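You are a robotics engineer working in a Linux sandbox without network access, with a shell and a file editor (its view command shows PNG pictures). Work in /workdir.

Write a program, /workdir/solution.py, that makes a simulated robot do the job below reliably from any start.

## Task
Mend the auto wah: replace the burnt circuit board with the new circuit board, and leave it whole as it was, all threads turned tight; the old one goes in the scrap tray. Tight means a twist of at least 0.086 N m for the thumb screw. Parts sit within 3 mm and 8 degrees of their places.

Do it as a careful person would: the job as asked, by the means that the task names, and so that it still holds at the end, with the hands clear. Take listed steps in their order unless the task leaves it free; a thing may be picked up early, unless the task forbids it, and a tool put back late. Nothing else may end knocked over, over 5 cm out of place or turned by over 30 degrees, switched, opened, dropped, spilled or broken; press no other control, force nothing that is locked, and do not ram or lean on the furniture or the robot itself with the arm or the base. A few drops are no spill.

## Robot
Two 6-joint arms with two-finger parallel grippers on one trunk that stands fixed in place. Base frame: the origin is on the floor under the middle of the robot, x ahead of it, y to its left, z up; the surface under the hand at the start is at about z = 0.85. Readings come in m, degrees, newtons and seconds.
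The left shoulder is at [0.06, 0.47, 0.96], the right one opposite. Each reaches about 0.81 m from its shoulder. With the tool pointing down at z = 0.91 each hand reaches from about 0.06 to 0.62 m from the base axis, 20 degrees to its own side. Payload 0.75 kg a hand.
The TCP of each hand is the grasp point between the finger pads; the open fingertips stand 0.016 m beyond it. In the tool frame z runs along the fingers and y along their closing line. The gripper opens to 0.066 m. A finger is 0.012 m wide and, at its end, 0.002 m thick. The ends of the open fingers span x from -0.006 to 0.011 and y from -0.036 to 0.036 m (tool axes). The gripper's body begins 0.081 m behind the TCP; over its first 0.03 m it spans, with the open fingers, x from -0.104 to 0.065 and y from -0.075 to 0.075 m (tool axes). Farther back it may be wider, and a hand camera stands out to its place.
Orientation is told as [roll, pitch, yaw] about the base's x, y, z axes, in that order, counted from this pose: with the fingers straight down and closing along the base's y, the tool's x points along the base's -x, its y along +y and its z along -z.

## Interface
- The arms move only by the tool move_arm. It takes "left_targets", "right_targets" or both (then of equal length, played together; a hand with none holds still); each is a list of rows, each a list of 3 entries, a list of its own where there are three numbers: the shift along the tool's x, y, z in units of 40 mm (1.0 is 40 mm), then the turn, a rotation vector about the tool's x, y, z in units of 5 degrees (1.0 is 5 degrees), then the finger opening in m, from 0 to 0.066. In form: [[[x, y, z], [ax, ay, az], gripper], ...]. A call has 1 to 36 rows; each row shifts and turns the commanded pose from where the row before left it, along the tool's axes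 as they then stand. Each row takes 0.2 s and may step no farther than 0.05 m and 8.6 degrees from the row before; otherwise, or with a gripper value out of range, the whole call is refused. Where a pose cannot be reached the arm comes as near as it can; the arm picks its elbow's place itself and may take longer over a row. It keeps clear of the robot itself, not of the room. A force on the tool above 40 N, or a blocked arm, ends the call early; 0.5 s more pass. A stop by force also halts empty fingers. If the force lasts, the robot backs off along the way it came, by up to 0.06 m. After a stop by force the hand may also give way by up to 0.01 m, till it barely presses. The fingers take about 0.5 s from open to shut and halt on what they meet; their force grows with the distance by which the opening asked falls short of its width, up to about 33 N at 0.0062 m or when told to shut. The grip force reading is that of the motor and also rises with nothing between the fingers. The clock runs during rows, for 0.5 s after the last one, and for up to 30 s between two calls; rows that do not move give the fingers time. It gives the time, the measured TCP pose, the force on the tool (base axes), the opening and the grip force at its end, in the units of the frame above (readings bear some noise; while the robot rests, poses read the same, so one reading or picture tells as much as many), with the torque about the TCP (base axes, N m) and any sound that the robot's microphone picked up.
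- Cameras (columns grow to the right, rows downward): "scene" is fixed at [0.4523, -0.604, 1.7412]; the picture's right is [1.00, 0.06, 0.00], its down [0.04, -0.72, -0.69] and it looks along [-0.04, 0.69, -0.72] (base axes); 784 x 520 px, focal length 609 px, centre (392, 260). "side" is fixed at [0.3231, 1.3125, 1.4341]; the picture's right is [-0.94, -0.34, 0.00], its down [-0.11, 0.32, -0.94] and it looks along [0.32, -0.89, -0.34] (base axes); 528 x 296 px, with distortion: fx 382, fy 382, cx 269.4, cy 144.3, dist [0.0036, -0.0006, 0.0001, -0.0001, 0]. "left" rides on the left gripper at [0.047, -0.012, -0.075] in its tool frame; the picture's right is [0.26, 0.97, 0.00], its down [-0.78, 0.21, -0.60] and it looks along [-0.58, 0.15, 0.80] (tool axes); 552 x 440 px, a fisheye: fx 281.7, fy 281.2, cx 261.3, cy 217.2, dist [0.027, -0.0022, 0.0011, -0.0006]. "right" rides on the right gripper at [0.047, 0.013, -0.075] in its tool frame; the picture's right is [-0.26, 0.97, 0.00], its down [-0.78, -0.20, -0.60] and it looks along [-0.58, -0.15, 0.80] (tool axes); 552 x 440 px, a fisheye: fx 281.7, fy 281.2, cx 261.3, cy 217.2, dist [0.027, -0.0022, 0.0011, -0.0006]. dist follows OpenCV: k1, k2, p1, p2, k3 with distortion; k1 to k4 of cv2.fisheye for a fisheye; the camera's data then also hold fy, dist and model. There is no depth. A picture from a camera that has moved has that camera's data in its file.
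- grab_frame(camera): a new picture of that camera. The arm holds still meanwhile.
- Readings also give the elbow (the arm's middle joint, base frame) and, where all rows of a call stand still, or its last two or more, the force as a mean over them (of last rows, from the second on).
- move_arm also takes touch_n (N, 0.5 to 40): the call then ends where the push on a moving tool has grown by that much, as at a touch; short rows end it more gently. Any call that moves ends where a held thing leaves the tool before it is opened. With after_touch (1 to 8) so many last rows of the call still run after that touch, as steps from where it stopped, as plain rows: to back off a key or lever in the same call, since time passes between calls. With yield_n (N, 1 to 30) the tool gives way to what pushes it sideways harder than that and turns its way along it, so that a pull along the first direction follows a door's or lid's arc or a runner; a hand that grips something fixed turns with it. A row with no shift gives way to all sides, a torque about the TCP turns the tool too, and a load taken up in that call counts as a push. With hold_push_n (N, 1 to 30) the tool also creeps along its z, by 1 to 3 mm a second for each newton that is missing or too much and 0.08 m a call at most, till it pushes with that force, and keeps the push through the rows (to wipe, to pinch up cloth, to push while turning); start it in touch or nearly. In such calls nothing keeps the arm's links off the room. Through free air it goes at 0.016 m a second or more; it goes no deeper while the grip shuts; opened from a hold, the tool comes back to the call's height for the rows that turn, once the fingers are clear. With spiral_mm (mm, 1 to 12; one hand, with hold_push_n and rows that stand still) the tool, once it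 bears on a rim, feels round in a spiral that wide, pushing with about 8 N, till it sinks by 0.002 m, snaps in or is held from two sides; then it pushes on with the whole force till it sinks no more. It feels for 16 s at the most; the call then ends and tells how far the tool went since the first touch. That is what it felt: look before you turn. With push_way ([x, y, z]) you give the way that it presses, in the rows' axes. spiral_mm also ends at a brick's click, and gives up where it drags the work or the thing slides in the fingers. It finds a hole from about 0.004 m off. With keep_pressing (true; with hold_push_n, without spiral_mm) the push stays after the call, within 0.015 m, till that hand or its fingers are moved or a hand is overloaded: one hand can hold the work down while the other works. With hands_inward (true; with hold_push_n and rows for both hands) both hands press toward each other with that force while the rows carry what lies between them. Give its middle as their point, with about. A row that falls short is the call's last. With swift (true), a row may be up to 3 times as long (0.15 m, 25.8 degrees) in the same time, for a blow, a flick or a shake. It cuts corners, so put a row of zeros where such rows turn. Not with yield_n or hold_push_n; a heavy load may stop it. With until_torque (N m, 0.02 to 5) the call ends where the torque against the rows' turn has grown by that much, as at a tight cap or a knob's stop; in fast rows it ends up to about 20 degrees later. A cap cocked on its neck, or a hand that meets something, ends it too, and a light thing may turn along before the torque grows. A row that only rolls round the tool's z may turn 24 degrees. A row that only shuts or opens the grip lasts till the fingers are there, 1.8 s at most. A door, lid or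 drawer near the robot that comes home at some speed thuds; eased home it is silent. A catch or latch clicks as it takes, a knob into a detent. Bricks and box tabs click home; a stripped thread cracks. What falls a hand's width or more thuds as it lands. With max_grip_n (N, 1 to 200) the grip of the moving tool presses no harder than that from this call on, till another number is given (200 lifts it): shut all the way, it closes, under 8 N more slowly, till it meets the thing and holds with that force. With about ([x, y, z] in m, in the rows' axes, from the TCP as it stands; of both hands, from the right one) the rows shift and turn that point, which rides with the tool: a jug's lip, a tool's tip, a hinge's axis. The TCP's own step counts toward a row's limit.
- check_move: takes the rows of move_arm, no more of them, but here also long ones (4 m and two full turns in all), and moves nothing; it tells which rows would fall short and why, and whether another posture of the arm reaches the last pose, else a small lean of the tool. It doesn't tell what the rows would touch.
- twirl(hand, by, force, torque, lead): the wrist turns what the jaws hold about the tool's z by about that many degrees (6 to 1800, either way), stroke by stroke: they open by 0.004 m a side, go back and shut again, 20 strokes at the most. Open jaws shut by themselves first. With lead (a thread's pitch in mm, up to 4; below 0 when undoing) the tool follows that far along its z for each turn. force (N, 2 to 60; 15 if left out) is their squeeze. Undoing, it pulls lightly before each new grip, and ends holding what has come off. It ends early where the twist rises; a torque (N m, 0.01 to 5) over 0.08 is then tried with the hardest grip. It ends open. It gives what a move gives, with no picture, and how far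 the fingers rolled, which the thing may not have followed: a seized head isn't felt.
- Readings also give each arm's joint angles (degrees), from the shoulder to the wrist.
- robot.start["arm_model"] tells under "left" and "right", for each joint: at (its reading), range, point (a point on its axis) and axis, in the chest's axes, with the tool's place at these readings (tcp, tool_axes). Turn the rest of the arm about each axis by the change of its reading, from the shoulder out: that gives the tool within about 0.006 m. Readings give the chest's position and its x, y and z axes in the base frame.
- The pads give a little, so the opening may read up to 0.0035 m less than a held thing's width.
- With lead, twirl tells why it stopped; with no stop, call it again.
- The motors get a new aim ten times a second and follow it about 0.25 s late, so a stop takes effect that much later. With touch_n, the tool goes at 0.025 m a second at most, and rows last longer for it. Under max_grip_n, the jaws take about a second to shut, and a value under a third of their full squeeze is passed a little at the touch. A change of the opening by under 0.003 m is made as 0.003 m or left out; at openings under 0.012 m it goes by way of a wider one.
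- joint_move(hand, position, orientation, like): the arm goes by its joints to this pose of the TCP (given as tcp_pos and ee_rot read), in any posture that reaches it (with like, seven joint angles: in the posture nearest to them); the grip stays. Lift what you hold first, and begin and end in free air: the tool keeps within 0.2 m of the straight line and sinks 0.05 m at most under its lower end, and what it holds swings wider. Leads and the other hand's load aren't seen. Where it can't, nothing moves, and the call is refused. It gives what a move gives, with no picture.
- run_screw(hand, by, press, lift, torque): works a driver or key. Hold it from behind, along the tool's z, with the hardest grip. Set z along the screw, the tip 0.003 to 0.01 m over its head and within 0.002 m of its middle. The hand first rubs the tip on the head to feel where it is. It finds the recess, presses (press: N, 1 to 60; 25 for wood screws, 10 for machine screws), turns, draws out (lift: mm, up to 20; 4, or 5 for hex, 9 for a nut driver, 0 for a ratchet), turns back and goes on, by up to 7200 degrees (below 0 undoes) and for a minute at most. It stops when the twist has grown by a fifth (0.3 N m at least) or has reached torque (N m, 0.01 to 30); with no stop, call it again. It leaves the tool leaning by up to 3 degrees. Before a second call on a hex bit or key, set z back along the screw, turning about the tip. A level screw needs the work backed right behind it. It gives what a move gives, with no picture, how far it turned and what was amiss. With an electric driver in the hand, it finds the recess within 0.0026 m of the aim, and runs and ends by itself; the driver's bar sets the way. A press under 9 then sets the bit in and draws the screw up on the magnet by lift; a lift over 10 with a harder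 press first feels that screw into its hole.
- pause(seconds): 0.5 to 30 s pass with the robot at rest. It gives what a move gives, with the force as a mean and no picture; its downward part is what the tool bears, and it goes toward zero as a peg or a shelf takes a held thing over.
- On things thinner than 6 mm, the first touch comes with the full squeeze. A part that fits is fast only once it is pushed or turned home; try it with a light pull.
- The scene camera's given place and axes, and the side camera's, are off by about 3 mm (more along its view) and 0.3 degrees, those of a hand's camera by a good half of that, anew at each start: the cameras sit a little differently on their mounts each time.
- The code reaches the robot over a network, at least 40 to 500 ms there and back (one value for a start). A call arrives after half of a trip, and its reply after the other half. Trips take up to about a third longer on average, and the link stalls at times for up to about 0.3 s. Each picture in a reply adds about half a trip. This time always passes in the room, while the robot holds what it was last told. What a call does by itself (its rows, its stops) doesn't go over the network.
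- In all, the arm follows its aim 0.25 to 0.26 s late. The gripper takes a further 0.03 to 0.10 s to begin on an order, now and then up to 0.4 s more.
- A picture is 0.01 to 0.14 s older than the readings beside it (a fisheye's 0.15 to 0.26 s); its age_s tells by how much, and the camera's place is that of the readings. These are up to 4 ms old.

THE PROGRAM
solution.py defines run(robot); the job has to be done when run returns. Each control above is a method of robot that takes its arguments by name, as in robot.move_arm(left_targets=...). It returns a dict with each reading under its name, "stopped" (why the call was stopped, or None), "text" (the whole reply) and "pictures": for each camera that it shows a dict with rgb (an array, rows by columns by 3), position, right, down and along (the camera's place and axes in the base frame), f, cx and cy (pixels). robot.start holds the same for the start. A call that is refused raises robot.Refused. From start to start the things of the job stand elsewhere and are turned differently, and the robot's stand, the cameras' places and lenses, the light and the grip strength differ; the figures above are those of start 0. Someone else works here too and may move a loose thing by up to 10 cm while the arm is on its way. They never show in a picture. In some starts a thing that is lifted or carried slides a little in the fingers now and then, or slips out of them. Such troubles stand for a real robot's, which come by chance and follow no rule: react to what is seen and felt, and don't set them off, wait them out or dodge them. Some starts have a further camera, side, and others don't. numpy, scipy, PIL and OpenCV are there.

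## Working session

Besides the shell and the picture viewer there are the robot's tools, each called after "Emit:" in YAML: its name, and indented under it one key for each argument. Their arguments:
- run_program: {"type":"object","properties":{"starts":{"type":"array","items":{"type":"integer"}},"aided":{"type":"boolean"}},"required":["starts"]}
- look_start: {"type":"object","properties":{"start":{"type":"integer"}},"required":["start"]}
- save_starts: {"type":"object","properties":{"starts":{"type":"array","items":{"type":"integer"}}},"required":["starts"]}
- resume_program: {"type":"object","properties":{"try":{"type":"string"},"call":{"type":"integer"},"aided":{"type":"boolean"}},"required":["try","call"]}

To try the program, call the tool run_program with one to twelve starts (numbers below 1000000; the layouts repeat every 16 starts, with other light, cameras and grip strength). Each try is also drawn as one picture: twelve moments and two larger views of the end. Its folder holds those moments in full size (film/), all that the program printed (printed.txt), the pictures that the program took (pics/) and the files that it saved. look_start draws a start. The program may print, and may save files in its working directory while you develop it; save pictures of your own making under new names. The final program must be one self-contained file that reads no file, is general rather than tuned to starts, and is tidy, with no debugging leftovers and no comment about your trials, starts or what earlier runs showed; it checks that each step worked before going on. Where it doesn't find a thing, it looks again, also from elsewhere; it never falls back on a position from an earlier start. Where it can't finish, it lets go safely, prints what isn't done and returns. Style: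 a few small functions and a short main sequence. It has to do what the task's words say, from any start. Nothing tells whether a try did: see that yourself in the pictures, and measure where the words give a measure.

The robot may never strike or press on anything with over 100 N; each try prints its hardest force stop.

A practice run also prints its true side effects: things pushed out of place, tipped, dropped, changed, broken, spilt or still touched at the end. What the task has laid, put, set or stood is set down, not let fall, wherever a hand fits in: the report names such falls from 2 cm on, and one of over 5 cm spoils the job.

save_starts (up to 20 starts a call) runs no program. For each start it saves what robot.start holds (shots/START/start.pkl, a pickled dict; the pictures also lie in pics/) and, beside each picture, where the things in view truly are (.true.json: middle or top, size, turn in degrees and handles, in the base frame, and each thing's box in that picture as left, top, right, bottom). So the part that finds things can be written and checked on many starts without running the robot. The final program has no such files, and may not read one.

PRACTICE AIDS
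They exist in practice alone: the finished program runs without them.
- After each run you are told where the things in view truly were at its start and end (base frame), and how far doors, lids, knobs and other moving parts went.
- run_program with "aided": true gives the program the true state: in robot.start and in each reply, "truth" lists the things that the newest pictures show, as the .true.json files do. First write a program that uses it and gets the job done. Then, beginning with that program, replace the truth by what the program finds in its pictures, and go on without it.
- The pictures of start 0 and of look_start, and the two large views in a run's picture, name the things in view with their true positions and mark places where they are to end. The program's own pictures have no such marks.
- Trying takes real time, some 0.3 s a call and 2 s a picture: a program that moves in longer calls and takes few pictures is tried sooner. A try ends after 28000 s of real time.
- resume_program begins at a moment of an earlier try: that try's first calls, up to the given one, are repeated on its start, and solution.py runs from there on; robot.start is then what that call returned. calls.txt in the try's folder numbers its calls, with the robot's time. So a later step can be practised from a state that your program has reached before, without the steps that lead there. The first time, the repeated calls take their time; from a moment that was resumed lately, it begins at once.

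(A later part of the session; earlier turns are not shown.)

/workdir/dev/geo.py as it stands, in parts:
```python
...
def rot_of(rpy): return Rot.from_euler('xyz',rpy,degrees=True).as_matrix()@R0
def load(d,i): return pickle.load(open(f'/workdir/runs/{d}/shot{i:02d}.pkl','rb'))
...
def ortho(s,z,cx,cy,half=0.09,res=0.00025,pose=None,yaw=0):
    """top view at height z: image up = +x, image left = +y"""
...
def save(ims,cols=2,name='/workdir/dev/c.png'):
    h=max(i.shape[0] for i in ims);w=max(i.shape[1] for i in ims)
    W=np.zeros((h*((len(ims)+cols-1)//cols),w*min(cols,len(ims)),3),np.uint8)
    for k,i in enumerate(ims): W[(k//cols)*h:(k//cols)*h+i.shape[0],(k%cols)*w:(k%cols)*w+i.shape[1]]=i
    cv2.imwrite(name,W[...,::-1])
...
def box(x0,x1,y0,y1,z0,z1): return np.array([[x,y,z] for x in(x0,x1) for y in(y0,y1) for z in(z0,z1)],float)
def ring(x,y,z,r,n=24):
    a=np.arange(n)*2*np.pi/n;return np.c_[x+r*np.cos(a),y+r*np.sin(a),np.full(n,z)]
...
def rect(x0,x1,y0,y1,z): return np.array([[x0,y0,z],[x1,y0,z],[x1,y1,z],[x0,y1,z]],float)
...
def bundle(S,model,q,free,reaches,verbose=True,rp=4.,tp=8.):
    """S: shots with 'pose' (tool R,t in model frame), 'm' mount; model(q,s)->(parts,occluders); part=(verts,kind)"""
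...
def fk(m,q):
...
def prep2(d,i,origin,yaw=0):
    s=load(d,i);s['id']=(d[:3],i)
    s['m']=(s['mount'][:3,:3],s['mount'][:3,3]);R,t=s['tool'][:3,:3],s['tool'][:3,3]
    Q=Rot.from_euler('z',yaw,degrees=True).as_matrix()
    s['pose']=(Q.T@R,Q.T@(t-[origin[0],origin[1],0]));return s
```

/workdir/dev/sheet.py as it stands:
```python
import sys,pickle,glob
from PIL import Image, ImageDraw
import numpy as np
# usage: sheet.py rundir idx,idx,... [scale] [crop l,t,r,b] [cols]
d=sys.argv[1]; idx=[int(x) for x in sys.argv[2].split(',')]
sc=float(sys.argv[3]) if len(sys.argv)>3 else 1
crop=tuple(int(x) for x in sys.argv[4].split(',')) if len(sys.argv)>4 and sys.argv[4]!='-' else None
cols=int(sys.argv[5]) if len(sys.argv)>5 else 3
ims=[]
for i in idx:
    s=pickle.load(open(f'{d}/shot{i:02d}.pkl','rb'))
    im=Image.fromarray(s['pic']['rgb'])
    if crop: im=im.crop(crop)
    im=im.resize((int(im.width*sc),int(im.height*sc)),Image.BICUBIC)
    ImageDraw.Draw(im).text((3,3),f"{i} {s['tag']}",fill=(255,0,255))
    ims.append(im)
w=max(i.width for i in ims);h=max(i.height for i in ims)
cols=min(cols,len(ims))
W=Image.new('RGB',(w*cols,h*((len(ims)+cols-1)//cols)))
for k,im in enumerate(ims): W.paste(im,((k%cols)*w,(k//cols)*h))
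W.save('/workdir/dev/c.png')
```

Emit:
resume_program:
  try: "010_start3"
  call: 287
  aided: true

```text
start 3: the program ran to its end; ended at 538 s after 112 calls; force stops 0; side effects: none; picture: runs/011_start3/film.png
truly, at the start (base frame, m): new circuit board middle [0.289, -0.105, 0.859], turned -79.0 degrees; back plate middle [0.36, 0.07, 0.912], turned -90.0 degrees; thumb screw middle [0.36, 0.121, 0.91], turned -90.0 degrees; thumb screw middle [0.36, 0.019, 0.91], turned -90.0 degrees; wah scrap top [0.434, -0.112, 0.854], turned -72.0 degrees; wah pedal case middle [0.36, 0.07, 0.883], turned -90.0 degrees; scrap tray middle [0.434, -0.112, 0.864], turned -72.0 degrees; nine-volt battery middle [0.585, -0.065, 0.874], turned -117.0 degrees; test button middle [0.614, 0.162, 0.887], slid to -0.0 (shut 0.0, open 0.004); nine-volt battery middle [0.6, 0.03, 0.874], turned -98.0 degrees; battery tester middle [0.63, 0.14, 0.865], turned -90.0 degrees; tip tinner tin lid middle [0.59, 0.33, 0.865], turned -90.0 degrees; nine-volt battery middle [0.645, -0.005, 0.874], turned -56.0 degrees
truly, at the end (base frame, m): new circuit board middle [0.289, -0.105, 0.859], turned -79.0 degrees; back plate middle [0.358, 0.24, 0.857], turned -91.0 degrees; thumb screw middle [0.358, 0.291, 0.861], turned -156.0 degrees; thumb screw middle [0.356, 0.189, 0.861], turned 25.0 degrees; burnt circuit board middle [0.469, 0.174, 0.859], turned -91.0 degrees; wah scrap top [0.434, -0.112, 0.854], turned -72.0 degrees; wah pedal case middle [0.36, 0.07, 0.883], turned -90.0 degrees; scrap tray middle [0.434, -0.112, 0.864], turned -72.0 degrees; nine-volt battery middle [0.6, 0.03, 0.874], turned -98.0 degrees; nine-volt battery middle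 [0.585, -0.065, 0.874], turned -117.0 degrees; test button middle [0.614, 0.162, 0.887], slid to -0.0 (shut 0.0, open 0.004); battery tester middle [0.63, 0.14, 0.865], turned -90.0 degrees; nine-volt battery middle [0.645, -0.005, 0.874], turned -56.0 degrees; tip tinner tin lid middle [0.59, 0.33, 0.865], turned -90.0 degrees; tip tinner tin middle [0.59, 0.33, 0.857], turned -90.0 degrees; guitar pick middle [0.546, 0.377, 0.851], turned 21.0 degrees
truly, parts that move: test button slides from 0 (shut) to 4 (open) mm: -0 at the start, -0 to -0 on the way, -0 at the end
9
   shot 50 #335  t=468.3
   shot 51 #338  t=473.4
   shot 52 #341  t=479.0
   miss [-0.3 -0.3 -1.3  0.1  0.1 -0.2]
   miss [ 0.3  0.1 -0.5  0.2 -0.   0.2]
   shot 53 #345  t=482.3
   look left [ 1.5 -0.6 -1.6  1.7 -1.8 -1.4] [('case', 0.88), ('board', 0.97)]
   miss [-1.3  1.1 -0.1  0.   0.  -0.1]
   miss [-0.8  0.5  1.2 -0.1  0.   0.2]
   miss [ 0.2  0.2  0.3  0.  -0.2 -0.1]
   shot 54 #350  t=486.4
   look left [ 1.5 -0.8 -1.5  1.6 -1.7 -1.5] [('case', 0.94), ('board', 0.95)]
   miss [ 1.3 -1.8 -1.4 -0.2  0.2  0.1]
   miss [ 0.5 -1.3  0.8 -0.2 -0.1  0.1]
   miss [-0.6 -0.1  0.7  0.   0.  -0.3]
   shot 55 #355  t=490.7
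   look left [ 1.4 -0.6 -1.4  1.6 -1.8 -1.7] [('case', 0.9), ('board', 0.88)]
#356 grip left t=492.6 tool [0.3609 0.0945 0.9057] [1.7, 1.6, 91.9] F [1.0, 0.4, 2.3] T [0.22, 0.21, 0.07] gap 0.0185 32.8 
   shot 56 #358  t=493.8
#359 lift left t=497.2 tool [0.3618 0.094  0.9154] [1.9, 1.4, 91.9] F [0.8, -1.5, -6.4] T [-0.21, -0.11, 0.01] gap 0.0185 33.2 
   shot 57 #361  t=498.4
   TRUE burnt circuit board [0.361, 0.069, 0.904] [0.09, 0.066, 0.018] -90.0 1 [0.895, 0.914]
   TRUE wah pedal case [0.36, 0.07, 0.883] [0.119, 0.094, 0.05] -90.0 0 [0.858, 0.908]
   shot 58 #365  t=502.2
   TRUE burnt circuit board [0.362, 0.067, 0.94] [0.09, 0.066, 0.018] -90.0 0 [0.931, 0.95]
   TRUE wah pedal case [0.36, 0.07, 0.883] [0.119, 0.094, 0.05] -90.0 0 [0.858, 0.908]
   shot 59 #369  t=506.0
   TRUE burnt circuit board [0.471, 0.175, 0.953] [0.09, 0.066, 0.018] -90.0 0 [0.944, 0.963]
   miss [-1.1  1.3 -1.   0.2 -0.1  0.1]
#372 down left t=508.9 tool [0.4711 0.1987 0.871 ] [1.9, 1.7, 91.6] F [-1.6, 0.9, 4.9] T [0.09, 0.08, -0.09] gap 0.0185 32.7 
   shot 60 #374  t=510.1
   TRUE burnt circuit board [0.47, 0.174, 0.859] [0.09, 0.066, 0.018] -91.0 1 [0.85, 0.869]
   shot 61 #379  t=514.5
   shot 62 #383  t=519.8
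   shot 63 #386  t=523.9
   shot 64 #389  t=526.3
   shot 65 #392  t=530.7
   shot 66 #395  t=535.1
   shot 67 #398  t=537.4
   TRUE new circuit board [0.289, -0.105, 0.859] [0.09, 0.066, 0.018] -79.0 0 [0.85, 0.868]
   TRUE back plate [0.358, 0.24, 0.857] [0.119, 0.094, 0.014] -91.0 0 [0.85, 0.864]
   TRUE thumb screw [0.358, 0.291, 0.861] [0.016, 0.016, 0.022] -156.0 0 [0.85, 0.872]
   TRUE thumb screw [0.356, 0.189, 0.861] [0.016, 0.016, 0.022] 25.0 0 [0.85, 0.872]
   TRUE burnt circuit board [0.469, 0.174, 0.859] [0.09, 0.066, 0.018] -91.0 0 [0.85, 0.868]
   TRUE wah pedal case [0.36, 0.07, 0.883] [0.119, 0.094, 0.05] -90.0 0 [0.858, 0.908]
```

```bash
cd /workdir && sed -n '/live after/,/shot 50/p' runs/011_start3/printed.txt | cut -c1-220; python3 dev/sheet.py runs/011_start3 42,43,45,47,48,56,58,59,60 1.3 60,0,500,330 3; cp dev/c.png dev/c2.png;  python3 dev/sheet.py runs/011_start3 47,50,63,64,65,67 2.2 130,0,450,260 3
```

```text
--- live after call 287
   TRUE new circuit board [0.289, -0.105, 0.859] [0.09, 0.066, 0.018] -79.0 0 [0.85, 0.868]
   TRUE blue battery [0.359, 0.054, 0.894] [0.026, 0.048, 0.017] -91.0 0 [0.886, 0.903]
   TRUE back plate [0.358, 0.24, 0.857] [0.119, 0.094, 0.014] -91.0 0 [0.85, 0.864]
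   TRUE thumb screw [0.358, 0.291, 0.861] [0.016, 0.016, 0.022] -156.0 0 [0.85, 0.872]
   TRUE thumb screw [0.356, 0.189, 0.861] [0.016, 0.016, 0.022] 25.0 0 [0.85, 0.872]
   TRUE burnt circuit board [0.36, 0.07, 0.893] [0.09, 0.066, 0.018] -90.0 0 [0.884, 0.902]
   TRUE wah pedal case [0.36, 0.07, 0.883] [0.119, 0.094, 0.05] -90.0 0 [0.858, 0.908]
   TRUE nine-volt battery [0.6, 0.03, 0.874] [0.026, 0.017, 0.048] -98.0 0 [0.85, 0.898]
   TRUE nine-volt battery [0.585, -0.065, 0.874] [0.026, 0.017, 0.048] -117.0 0 [0.85, 0.898]
   TRUE battery tester [0.63, 0.14, 0.865] [0.11, 0.07, 0.03] -90.0 0 [0.85, 0.88]
   TRUE nine-volt battery [0.645, -0.005, 0.874] [0.026, 0.017, 0.048] -56.0 0 [0.85, 0.898]
   miss [-0.5  0.3 -0.9  0.6  0.1 -0.2]
   miss [-0.2 -0.4  0.7  0.   0.4  0.1]
   shot 39 #291  t=422.5
   look left [ 1.5 -1.1 -1.1  1.2 -2.  -1.3] [('case', 0.89), ('board', 0.95), ('batt', 0.74)]
[0.3594 0.0544 0.8856] [0.3599 0.0701 0.884 ]
   miss [-0.   0.9  1.7  0.  -0.   0. ]
   miss [ 1.1 -0.5  1.5 -0.5 -0.4 -0. ]
   miss [ 0.8 -0.3  1.2 -0.4 -0.3 -0. ]
   shot 40 #296  t=426.6
   look left [ 1.6 -0.9 -1.6  1.3 -1.9 -1.5] [('case', 0.89), ('board', 0.92), ('batt', 0.61)]
   miss [-1.6  1.  -3.4  0.5  0.7  0.1]
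   miss [ 1.2  0.7  0.4  0.2 -0.3 -0.1]
   miss [-0.8 -0.2  0.1 -0.3  0.2  0.1]
   shot 41 #301  t=430.8
   look left [ 1.3 -1.3 -1.3  1.4 -1.9 -1.6] [('case', 0.88), ('board', 0.9), ('batt', 0.28)]
#302 grip left t=432.7 tool [0.362  0.0537 0.9072] [-1.1, 1.7, 1.4] F [-0.8, 0.8, 0.1] T [0.15, -0.01, 0.01] gap 0.0252 33.1 
   shot 42 #304  t=433.8
#305 lift left t=436.9 tool [0.3632 0.0521 0.9205] [-1.0, 1.8, 1.8] F [8.7, -9.1, -2.4] T [0.14, 0.19, -0.02] gap 0.0252 32.7 
   shot 43 #307  t=438.0
   TRUE blue battery [0.36, 0.052, 0.908] [0.026, 0.048, 0.017] -90.0 0 [0.899, 0.916]
   TRUE burnt circuit board [0.359, 0.07, 0.893] [0.09, 0.066, 0.018] -90.0 0 [0.884, 0.902]
   TRUE wah pedal case [0.36, 0.07, 0.883] [0.119, 0.094, 0.05] -90.0 0 [0.858, 0.908]
   shot 44 #311  t=441.0
   TRUE blue battery [0.362, 0.051, 0.944] [0.026, 0.048, 0.017] -90.0 0 [0.935, 0.952]
   TRUE burnt circuit board [0.359, 0.07, 0.893] [0.09, 0.066, 0.018] -90.0 0 [0.884, 0.902]
   TRUE wah pedal case [0.36, 0.07, 0.883] [0.119, 0.094, 0.05] -90.0 0 [0.858, 0.908]
   miss [ 1.5 -0.3 -0.8 -0.1 -0.1 -0.4]
#315 down left t=446.7 tool [0.2685 0.1903 0.8708] [-1.2, 2.0, 2.0] F [-0.3, 0.9, 12.8] T [0.37, -0.12, -0.08] gap 0.0252 33.3 
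   shot 45 #317  t=447.8
   TRUE blue battery [0.266, 0.191, 0.858] [0.026, 0.048, 0.017] -91.0 0 [0.85, 0.867]
   shot 46 #322  t=452.1
   shot 47 #326  t=457.1
   shot 48 #329  t=459.5
   shot 49 #332  t=463.9
   shot 50 #335  t=468.3
```

View /workdir/dev/c2.png

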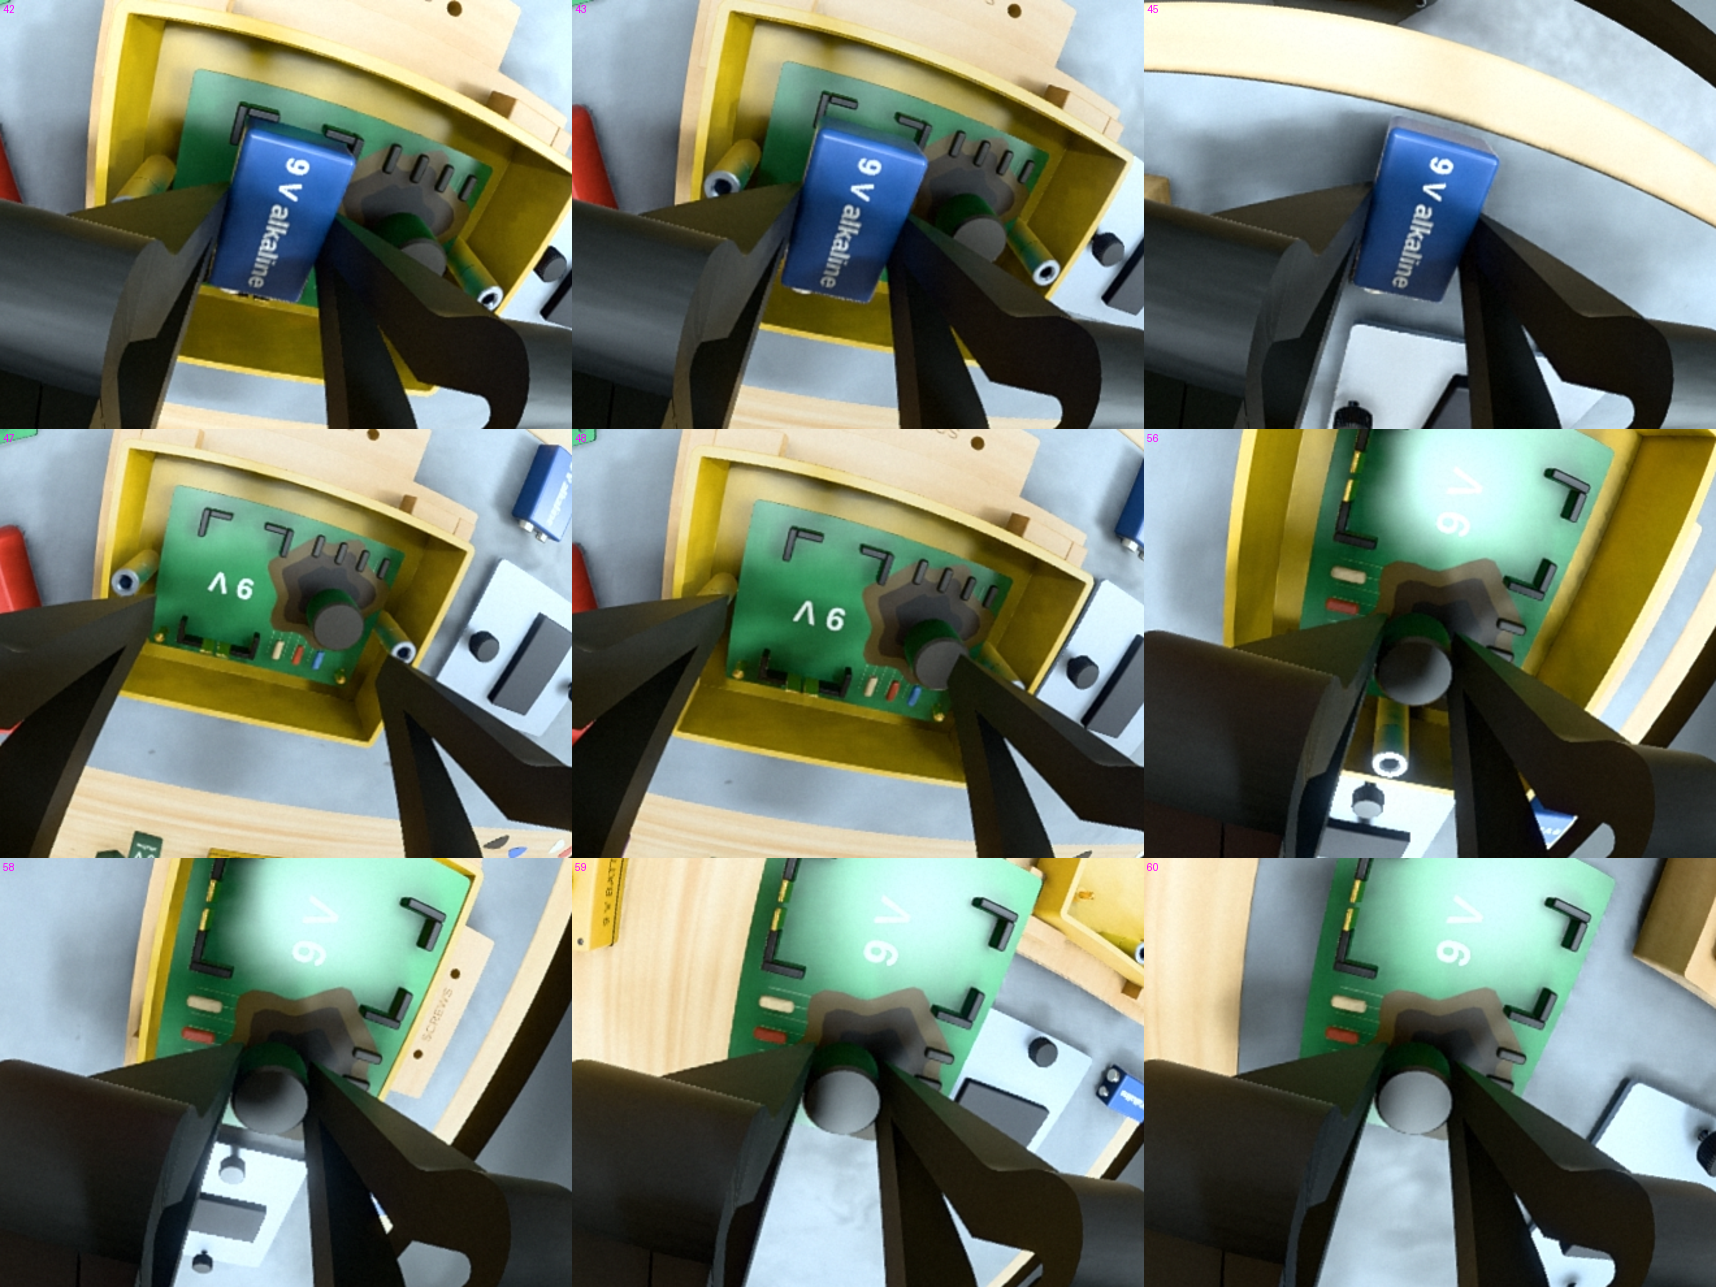

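View /workdir/dev/c.png

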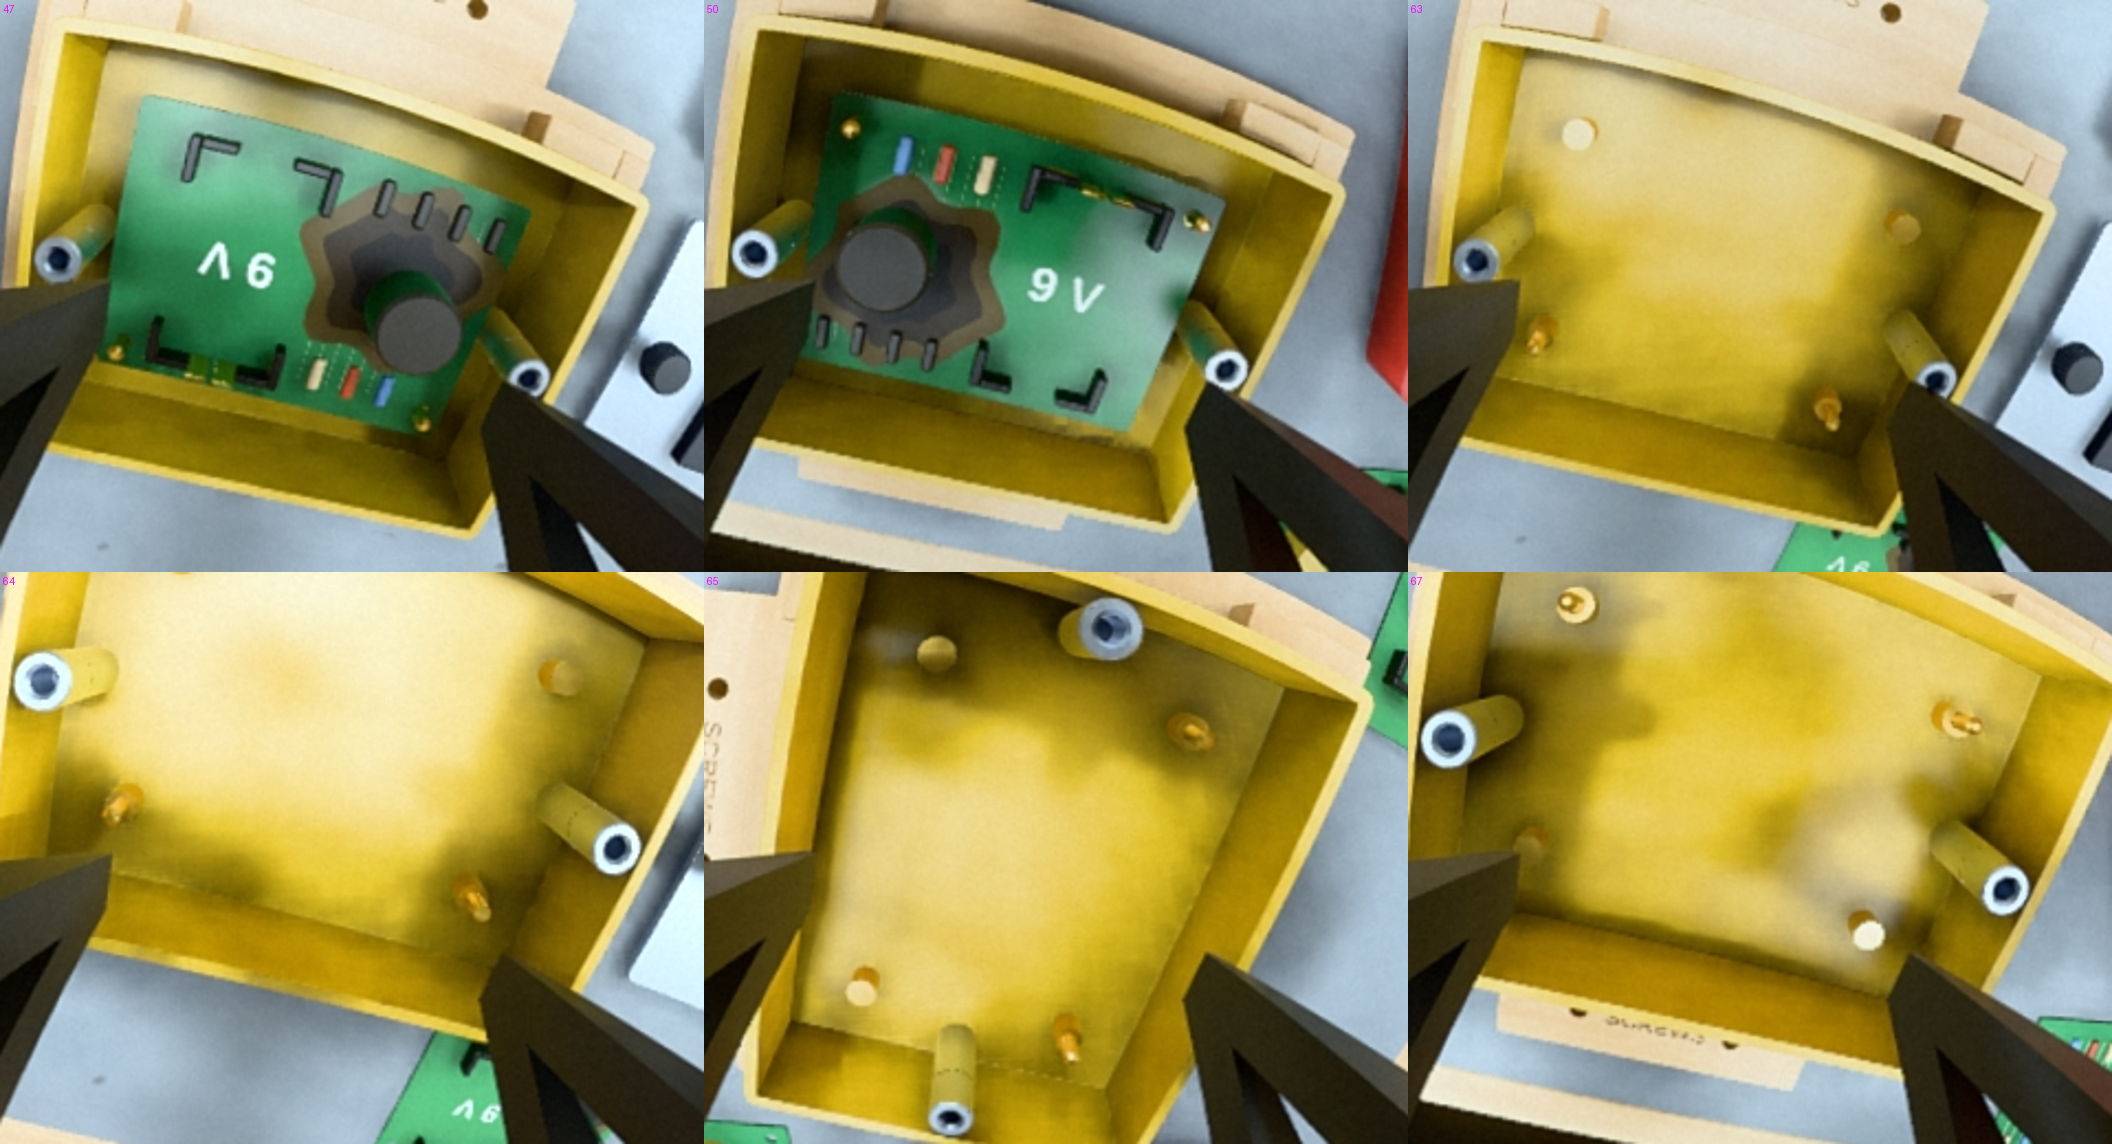

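```bash
cd /workdir && cat > dev/b3.py <<'EOF'
import sys;sys.path.insert(0,'/workdir/dev')
from geo import *
q=dict(wx=.044,wy=.0566,pz=.9077,pr=.005,py=.051)
def model(q,s):
    g=type('q',(),q)
    walls=[box(-.047,-g.wx-.0003,-.0595,.0595,.858,.9077),box(g.wx+.0003,.047,-.0595,.0595,.858,.9077),box(-.047,.047,-.0595,-g.wy-.0003,.858,.9077),box(-.047,.047,g.wy+.0003,.0595,.858,.9077)]
    parts=[(rect(-.047,.047,-.0595,.0595,.908),'any'),(rect(-g.wx,g.wx,-g.wy,g.wy,.908),'any')]
    parts+=[(ring(0,k*g.py,g.pz,g.pr,16),'any') for k in(-1,1)]
    if s['id'][1]<55: parts+=[(rect(-.033,.033,-.045,.045,.8856),'green')]
    return parts,walls
S=[prep2('011_start3',i,(.36,.07)) for i in [47,48,49,50,51,52,62,63,64,65,66,67]]
q=bundle(S,model,q,[k for k in q],[(9,0.0001*0+1),(5,1),(3,1),(2,1),(2,1)],rp=1,tp=1)
pickle.dump(S,open('/tmp/S3.pkl','wb'))
ims=[]
for s in S[6:]:
    for y in(-.04,.04): ims.append(ortho(s,.884,.028,y,.015,.00008,s['c']))
save(ims,4)
EOF
python3 dev/b3.py
```

```text
('011', 47) rot [ 0.2 -0.3  0.2] toolrot [-0.2 -0.3 -0.2] t [ 0.1  0.1 -0.2] b 0.0 n 259 med 0.11
('011', 48) rot [ 0.2 -0.3  0.1] toolrot [-0.2 -0.3 -0.1] t [ 0.  -0.1 -0.1] b 0.0 n 227 med 0.11
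('011', 49) rot [ 0.1 -0.5  0.2] toolrot [-0.5  0.1 -0.2] t [-0.1 -0.2 -0.2] b 0.0 n 274 med 0.15
('011', 50) rot [ 0.1 -0.1  0.2] toolrot [ 0.1  0.1 -0.2] t [0.  0.1 0. ] b 0.0 n 281 med 0.13
('011', 51) rot [ 0.3 -0.3  0.3] toolrot [-0.4  0.1 -0.3] t [ 0.3 -0.2 -0.1] b 0.0 n 256 med 0.11
('011', 52) rot [ 0.5 -0.1  0.3] toolrot [ 0.  -0.5 -0.3] t [ 0.2  0.1 -0.2] b 0.0 n 189 med 0.09
('011', 62) rot [ 0.3 -0.2  0.5] toolrot [ 0.1 -0.3 -0.5] t [-0.4  0.1  0. ] b 0.0 n 170 med 0.09
('011', 63) rot [ 0.1 -0.4  0.4] toolrot [-0.1 -0.4 -0.4] t [-0.5 -0.5  0.1] b 0.0 n 222 med 0.08
('011', 64) rot [ 0.4 -0.4  0.5] toolrot [-0.4 -0.4 -0.5] t [-0.5 -0.3 -0.2] b 0.0 n 173 med 0.11
('011', 65) rot [-0.  -0.3  0.4] toolrot [-0.3 -0.  -0.4] t [-0.8 -0.6 -0.3] b 0.0 n 208 med 0.13
('011', 66) rot [-0.  -0.1  0.4] toolrot [ 0.   0.1 -0.4] t [-0.7 -0.2 -0.1] b 0.0 n 211 med 0.11
('011', 67) rot [-0.2 -0.1  0.4] toolrot [-0.2  0.1 -0.4] t [-0.8 -0.  -0. ] b 0.0 n 187 med 0.11
{'wx': 44.06, 'wy': 56.59, 'pz': 907.9, 'pr': 5.0, 'py': 50.97}
```

View /workdir/dev/c.png

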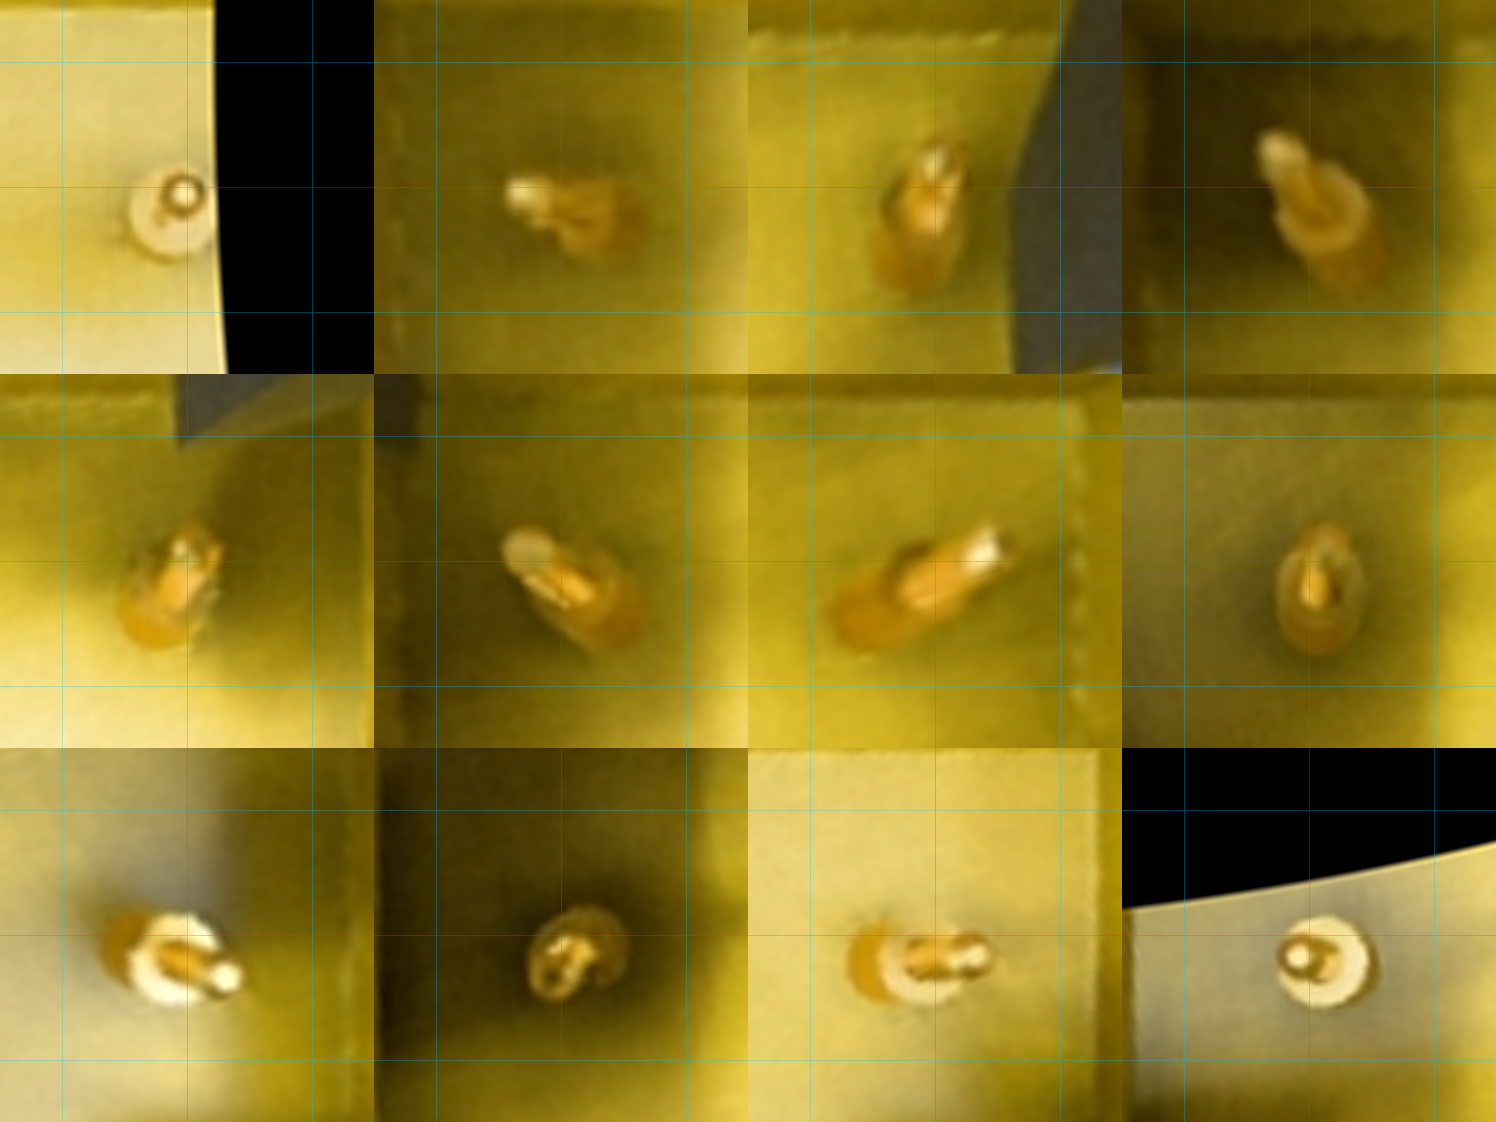

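```bash
cd /workdir && cat > dev/b4.py <<'EOF'
import sys;sys.path.insert(0,'/workdir/dev')
from geo import *
S=pickle.load(open('/tmp/S3.pkl','rb'))
save([ortho(S[i],z,0,-.01,.04,.00012,S[i]['c']) for z in(.8856,.8916) for i in (1,3,5)],3)
EOF
python3 dev/b4.py
```

```text
(no output)
```

View /workdir/dev/c.png

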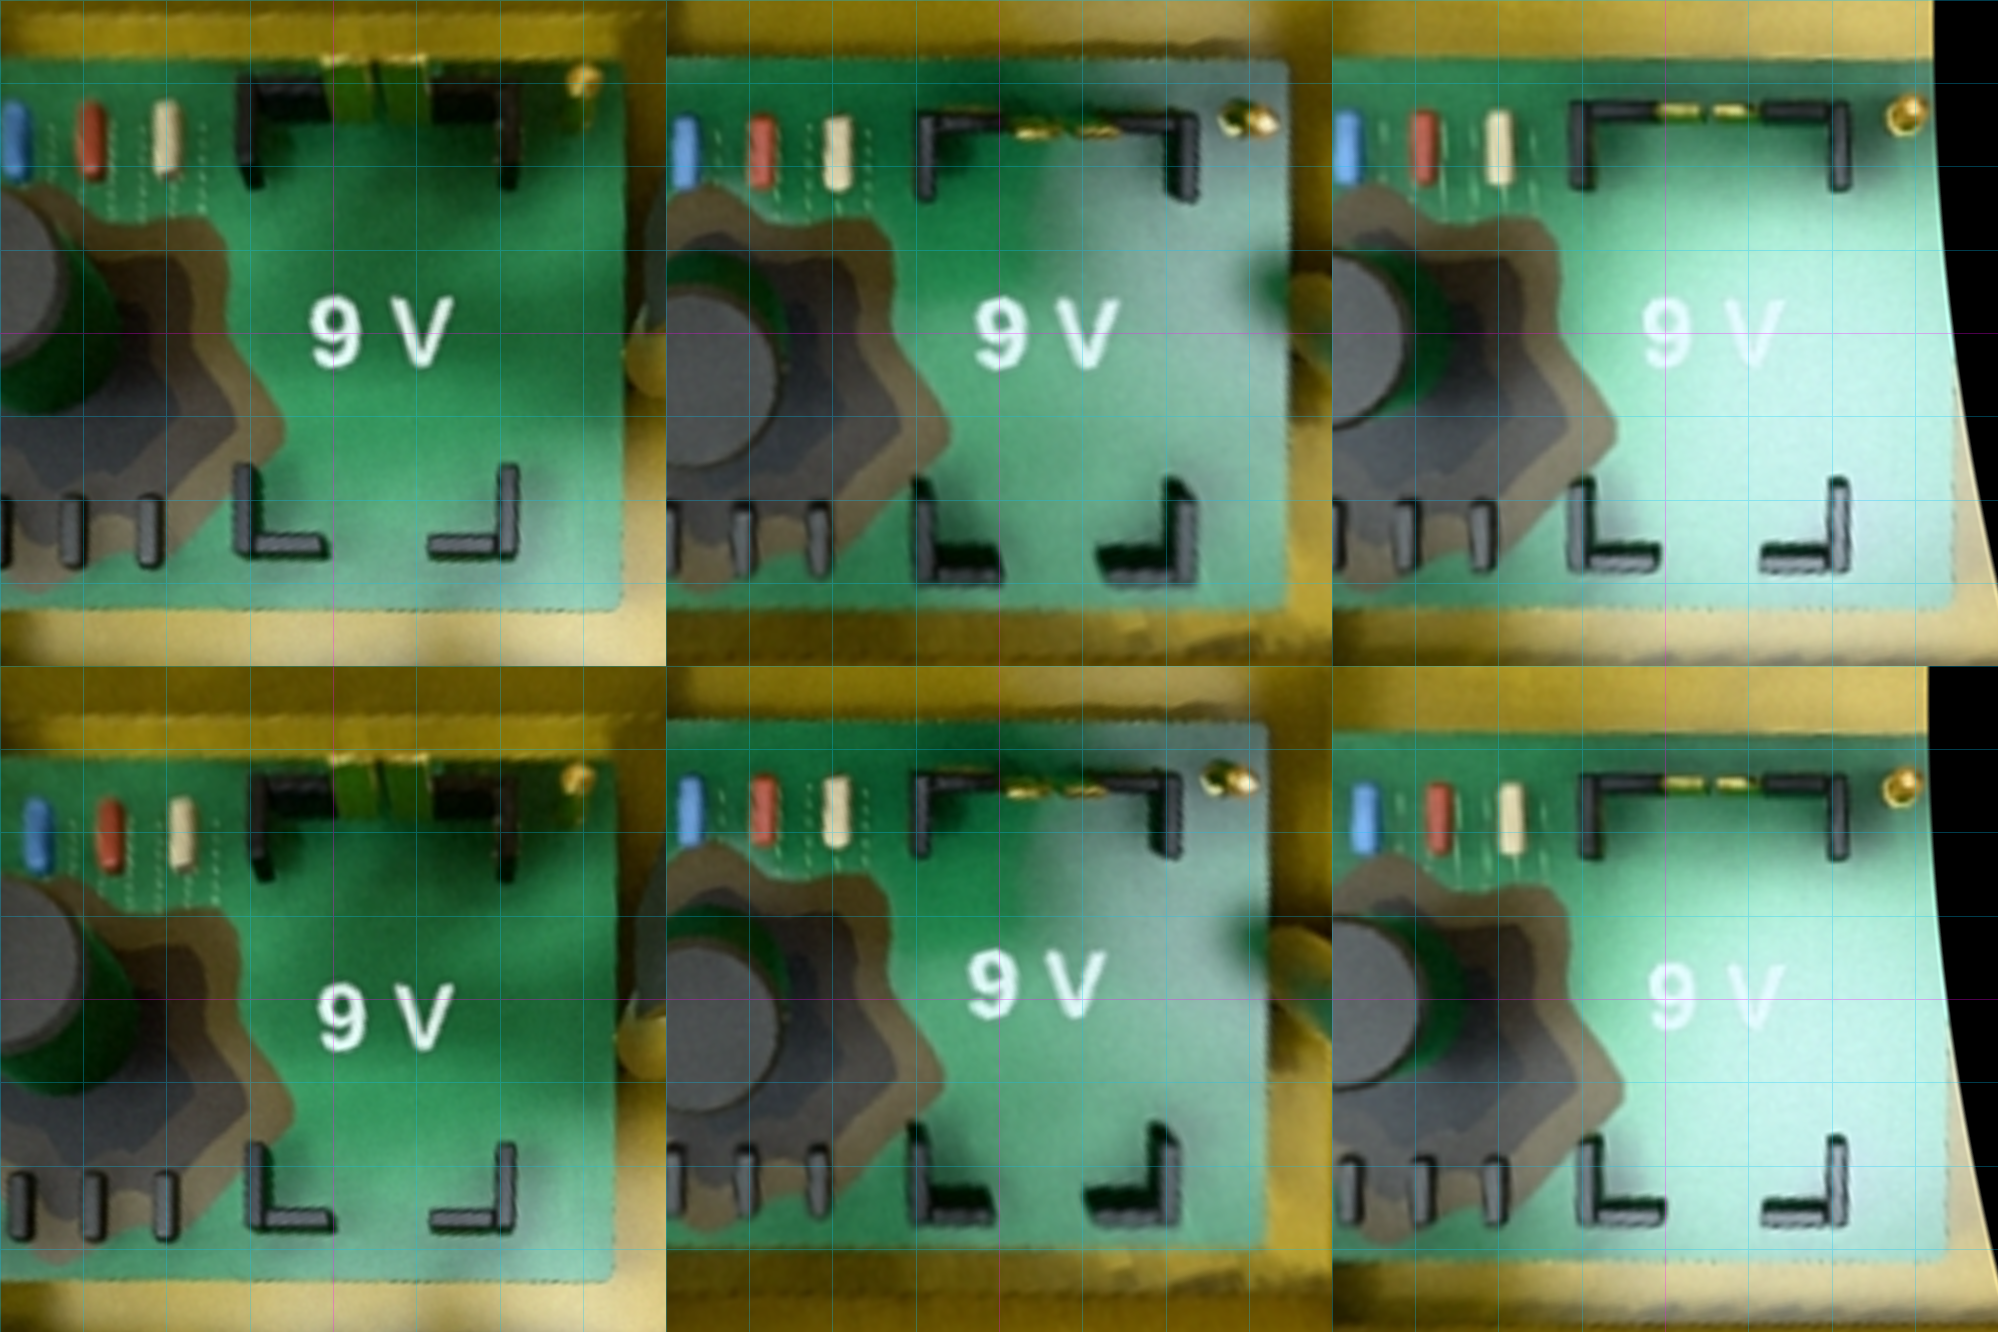

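```bash
cd /workdir && cat dev/e3.py | head -60; ls runs/005_start3; cat runs/005_start3/solution.py | tail -40; head -c 3000 runs/005_start3/printed.txt
```

```text
def run(robot):
    L=Arm(robot,'left');Arm.show=lambda s,t:None
    log=[]
    def go(p,R=None,**k):
        r=L.go(p,R,**k);log.append((L.p.copy(),L.R.copy(),{a:b for a,b in r.items() if a.startswith('left_')},r['clock']))
    c=np.array([0.36,0.12,0.97])
    go(c,rot_of([0,0,0]),hold=2)
    for _ in range(4): go(c,hold=2)
    seq=np.r_[np.arange(1.5,12.1,1.5),np.arange(10.5,-12.1,-1.5),np.arange(-10.5,0.1,1.5)]*1e-3
    rad=np.array([0.3,-0.35,0]);rad/=np.linalg.norm(rad)
    for ax in ([0,0,1],rad,np.cross([0,0,1],rad)):
        for d in seq: go(c+d*np.array(ax))
    rng=np.random.default_rng(0)
    for _ in range(40):
        go(c+rng.normal(size=3)*0.004,rot_of(rng.normal(size=3)*0.7))
    pickle.dump((log,robot.start['arm_model']),open('log.pkl','wb'))
calls.txt
film
film.png
log.pkl
pics
printed.txt
solution.py
        print(tag,'cmd',s.p.round(4),'got',l[h+'_tcp_pos'],l[h+'_ee_rot'],'F',l[h+'_wrist_force'],'T',l[h+'_ft_torque'],'gap',l[h+'_finger_gap'],l[h+'_grip_force'],l['stopped'],l['clock'])
        ex=[x for x in l['text'].split('\n') if not x.startswith(('left_','right_','chest','clock','left joints','right joints'))]
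        if ex: print('   >>',' | '.join(ex))
    def go(s,p,R=None,g=None,step=0.03,hold=0,**kw):
        R=s.R if R is None else R; g=s.g if g is None else g
        p=np.array(p,float)
        rv=Rot.from_matrix(s.R.T@R).as_rotvec()
        n=max(1,int(np.ceil(max(np.linalg.norm(p-s.p)/step,np.degrees(np.linalg.norm(rv))/8))))
        rows=[];Rc=s.R
        for i in range(n):
            rows.append([list(Rc.T@(p-s.p)/n/0.04),list(np.degrees(rv)/n/5),g])
            Rc=Rc@Rot.from_rotvec(rv/n).as_matrix()
        rows+=[[[0,0,0],[0,0,0],g]]*hold
        s.last=s.r.move_arm(**{s.h+'_targets':rows},**kw)
        s.p=p;s.R=R;s.g=g
        s.show('go')
        return s.last
    def snap(s,cam=None,tag=''):
        cam=cam or s.h
        r=s.r.grab_frame(camera=cam)
        d=dict(pic=r['pictures'][cam],cam=cam,tag=tag,truth=r.get('truth'),read={k:v for k,v in s.last.items() if k not in('pictures','truth','text')})
        SHOTS.append(d)
        pickle.dump(d,open('shot%02d.pkl'%(len(SHOTS)-1),'wb'))
        return d
def run(robot):
    L=Arm(robot,'left');Arm.show=lambda s,t:None
    log=[]
    def go(p,R=None,**k):
        r=L.go(p,R,**k);log.append((L.p.copy(),L.R.copy(),{a:b for a,b in r.items() if a.startswith('left_')},r['clock']))
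    c=np.array([0.36,0.12,0.97])
    go(c,rot_of([0,0,0]),hold=2)
    for _ in range(4): go(c,hold=2)
    seq=np.r_[np.arange(1.5,12.1,1.5),np.arange(10.5,-12.1,-1.5),np.arange(-10.5,0.1,1.5)]*1e-3
    rad=np.array([0.3,-0.35,0]);rad/=np.linalg.norm(rad)
    for ax in ([0,0,1],rad,np.cross([0,0,1],rad)):
        for d in seq: go(c+d*np.array(ax))
    rng=np.random.default_rng(0)
    for _ in range(40):
        go(c+rng.normal(size=3)*0.004,rot_of(rng.normal(size=3)*0.7))
    pickle.dump((log,robot.start['arm_model']),open('log.pkl','wb'))
```

```bash
cd /workdir && cat > dev/fr.py <<'EOF'
import sys;sys.path.insert(0,'/workdir/dev')
from geo import *
log,am=pickle.load(open('/workdir/runs/005_start3/log.pkl','rb'))
m=am['left'];print(m)
r0=log[4][2];_,_,J=fk(m,r0['left_joint angles'])
p0=np.array(r0['left_tcp_pos']);Rr=rot_of(r0['left_ee_rot'])
def q(p,R): return np.degrees(np.linalg.solve(J,np.r_[p-p0,Rot.from_matrix(R@Rr.T).as_rotvec()]))
A=np.array([q(l[0],l[1]) for l in log]);Q=np.array([q(np.array(l[2]['left_tcp_pos']),rot_of(l[2]['left_ee_rot'])) for l in log])
Jn=np.array([l[2]['left_joint angles'] for l in log])
print((J[:3]*np.pi/180*1000).round(1))
try:
    import matplotlib;print('mpl')
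except Exception as e: print(e)
W=np.full((6*260,1500,3),255,np.uint8)
for j in range(6):
    for arr,c in((A,(255,0,0)),(Q,(0,0,255))):
        pts=np.c_[np.arange(len(arr))*10+10,j*260+130-arr[:,j]*45].astype(np.int32)
        cv2.polylines(W,[pts],False,c,1)
        for p in pts: cv2.circle(W,tuple(int(v) for v in p),2,c,-1)
    pts=np.c_[np.arange(len(arr))*10+10,j*260+130-(A-Q)[:,j]*100].astype(np.int32);cv2.polylines(W,[pts],False,(0,160,0),1)
save([W],1)
EOF
python3 dev/fr.py
```

```text
{'at': [59.96, 11.72, 0.0, 69.58, 0.05, 99.63, 59.77], 'range': [[-175.0, 175.0], [-104.0, 70.0], [0.0, 0.0], [2.0, 178.0], [-175.0, 175.0], [-105.0, 126.0], [-175.0, 175.0]], 'point': [[0.06, 0.47, -0.048], [0.06, 0.47, 0.0], [0.06, 0.47, 0.0], [0.1197, 0.3668, 0.2816], [0.2187, 0.1956, 0.3119], [0.2682, 0.11, 0.327], [0.2672, 0.1115, 0.2223]], 'axis': [[0.0, 0.0, -1.0], [0.8657, 0.5006, 0.0], [0.0, 0.0, 0.0], [0.8657, 0.5006, 0.0], [-0.4948, 0.8557, -0.1512], [0.8658, 0.5005, -0.0009], [0.0089, -0.0136, 0.9999]], 'slides': [False, False, False, False, False, False, False], 'tcp': [0.2665, 0.1127, 0.1273], 'tool_axes': [[-1.0, 0.0026, 0.0081], [0.0027, 0.9999, 0.0135], [-0.0081, 0.0136, -0.9999]]}
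[[-6.1  0.2 -2.8 -2.6 -2.3  0. ]
 [-5.2 -0.2  3.3 -2.2  2.6  0. ]
 [-0.  -8.  -5.2  0.  -0.  -0. ]]
No module named 'matplotlib'
```

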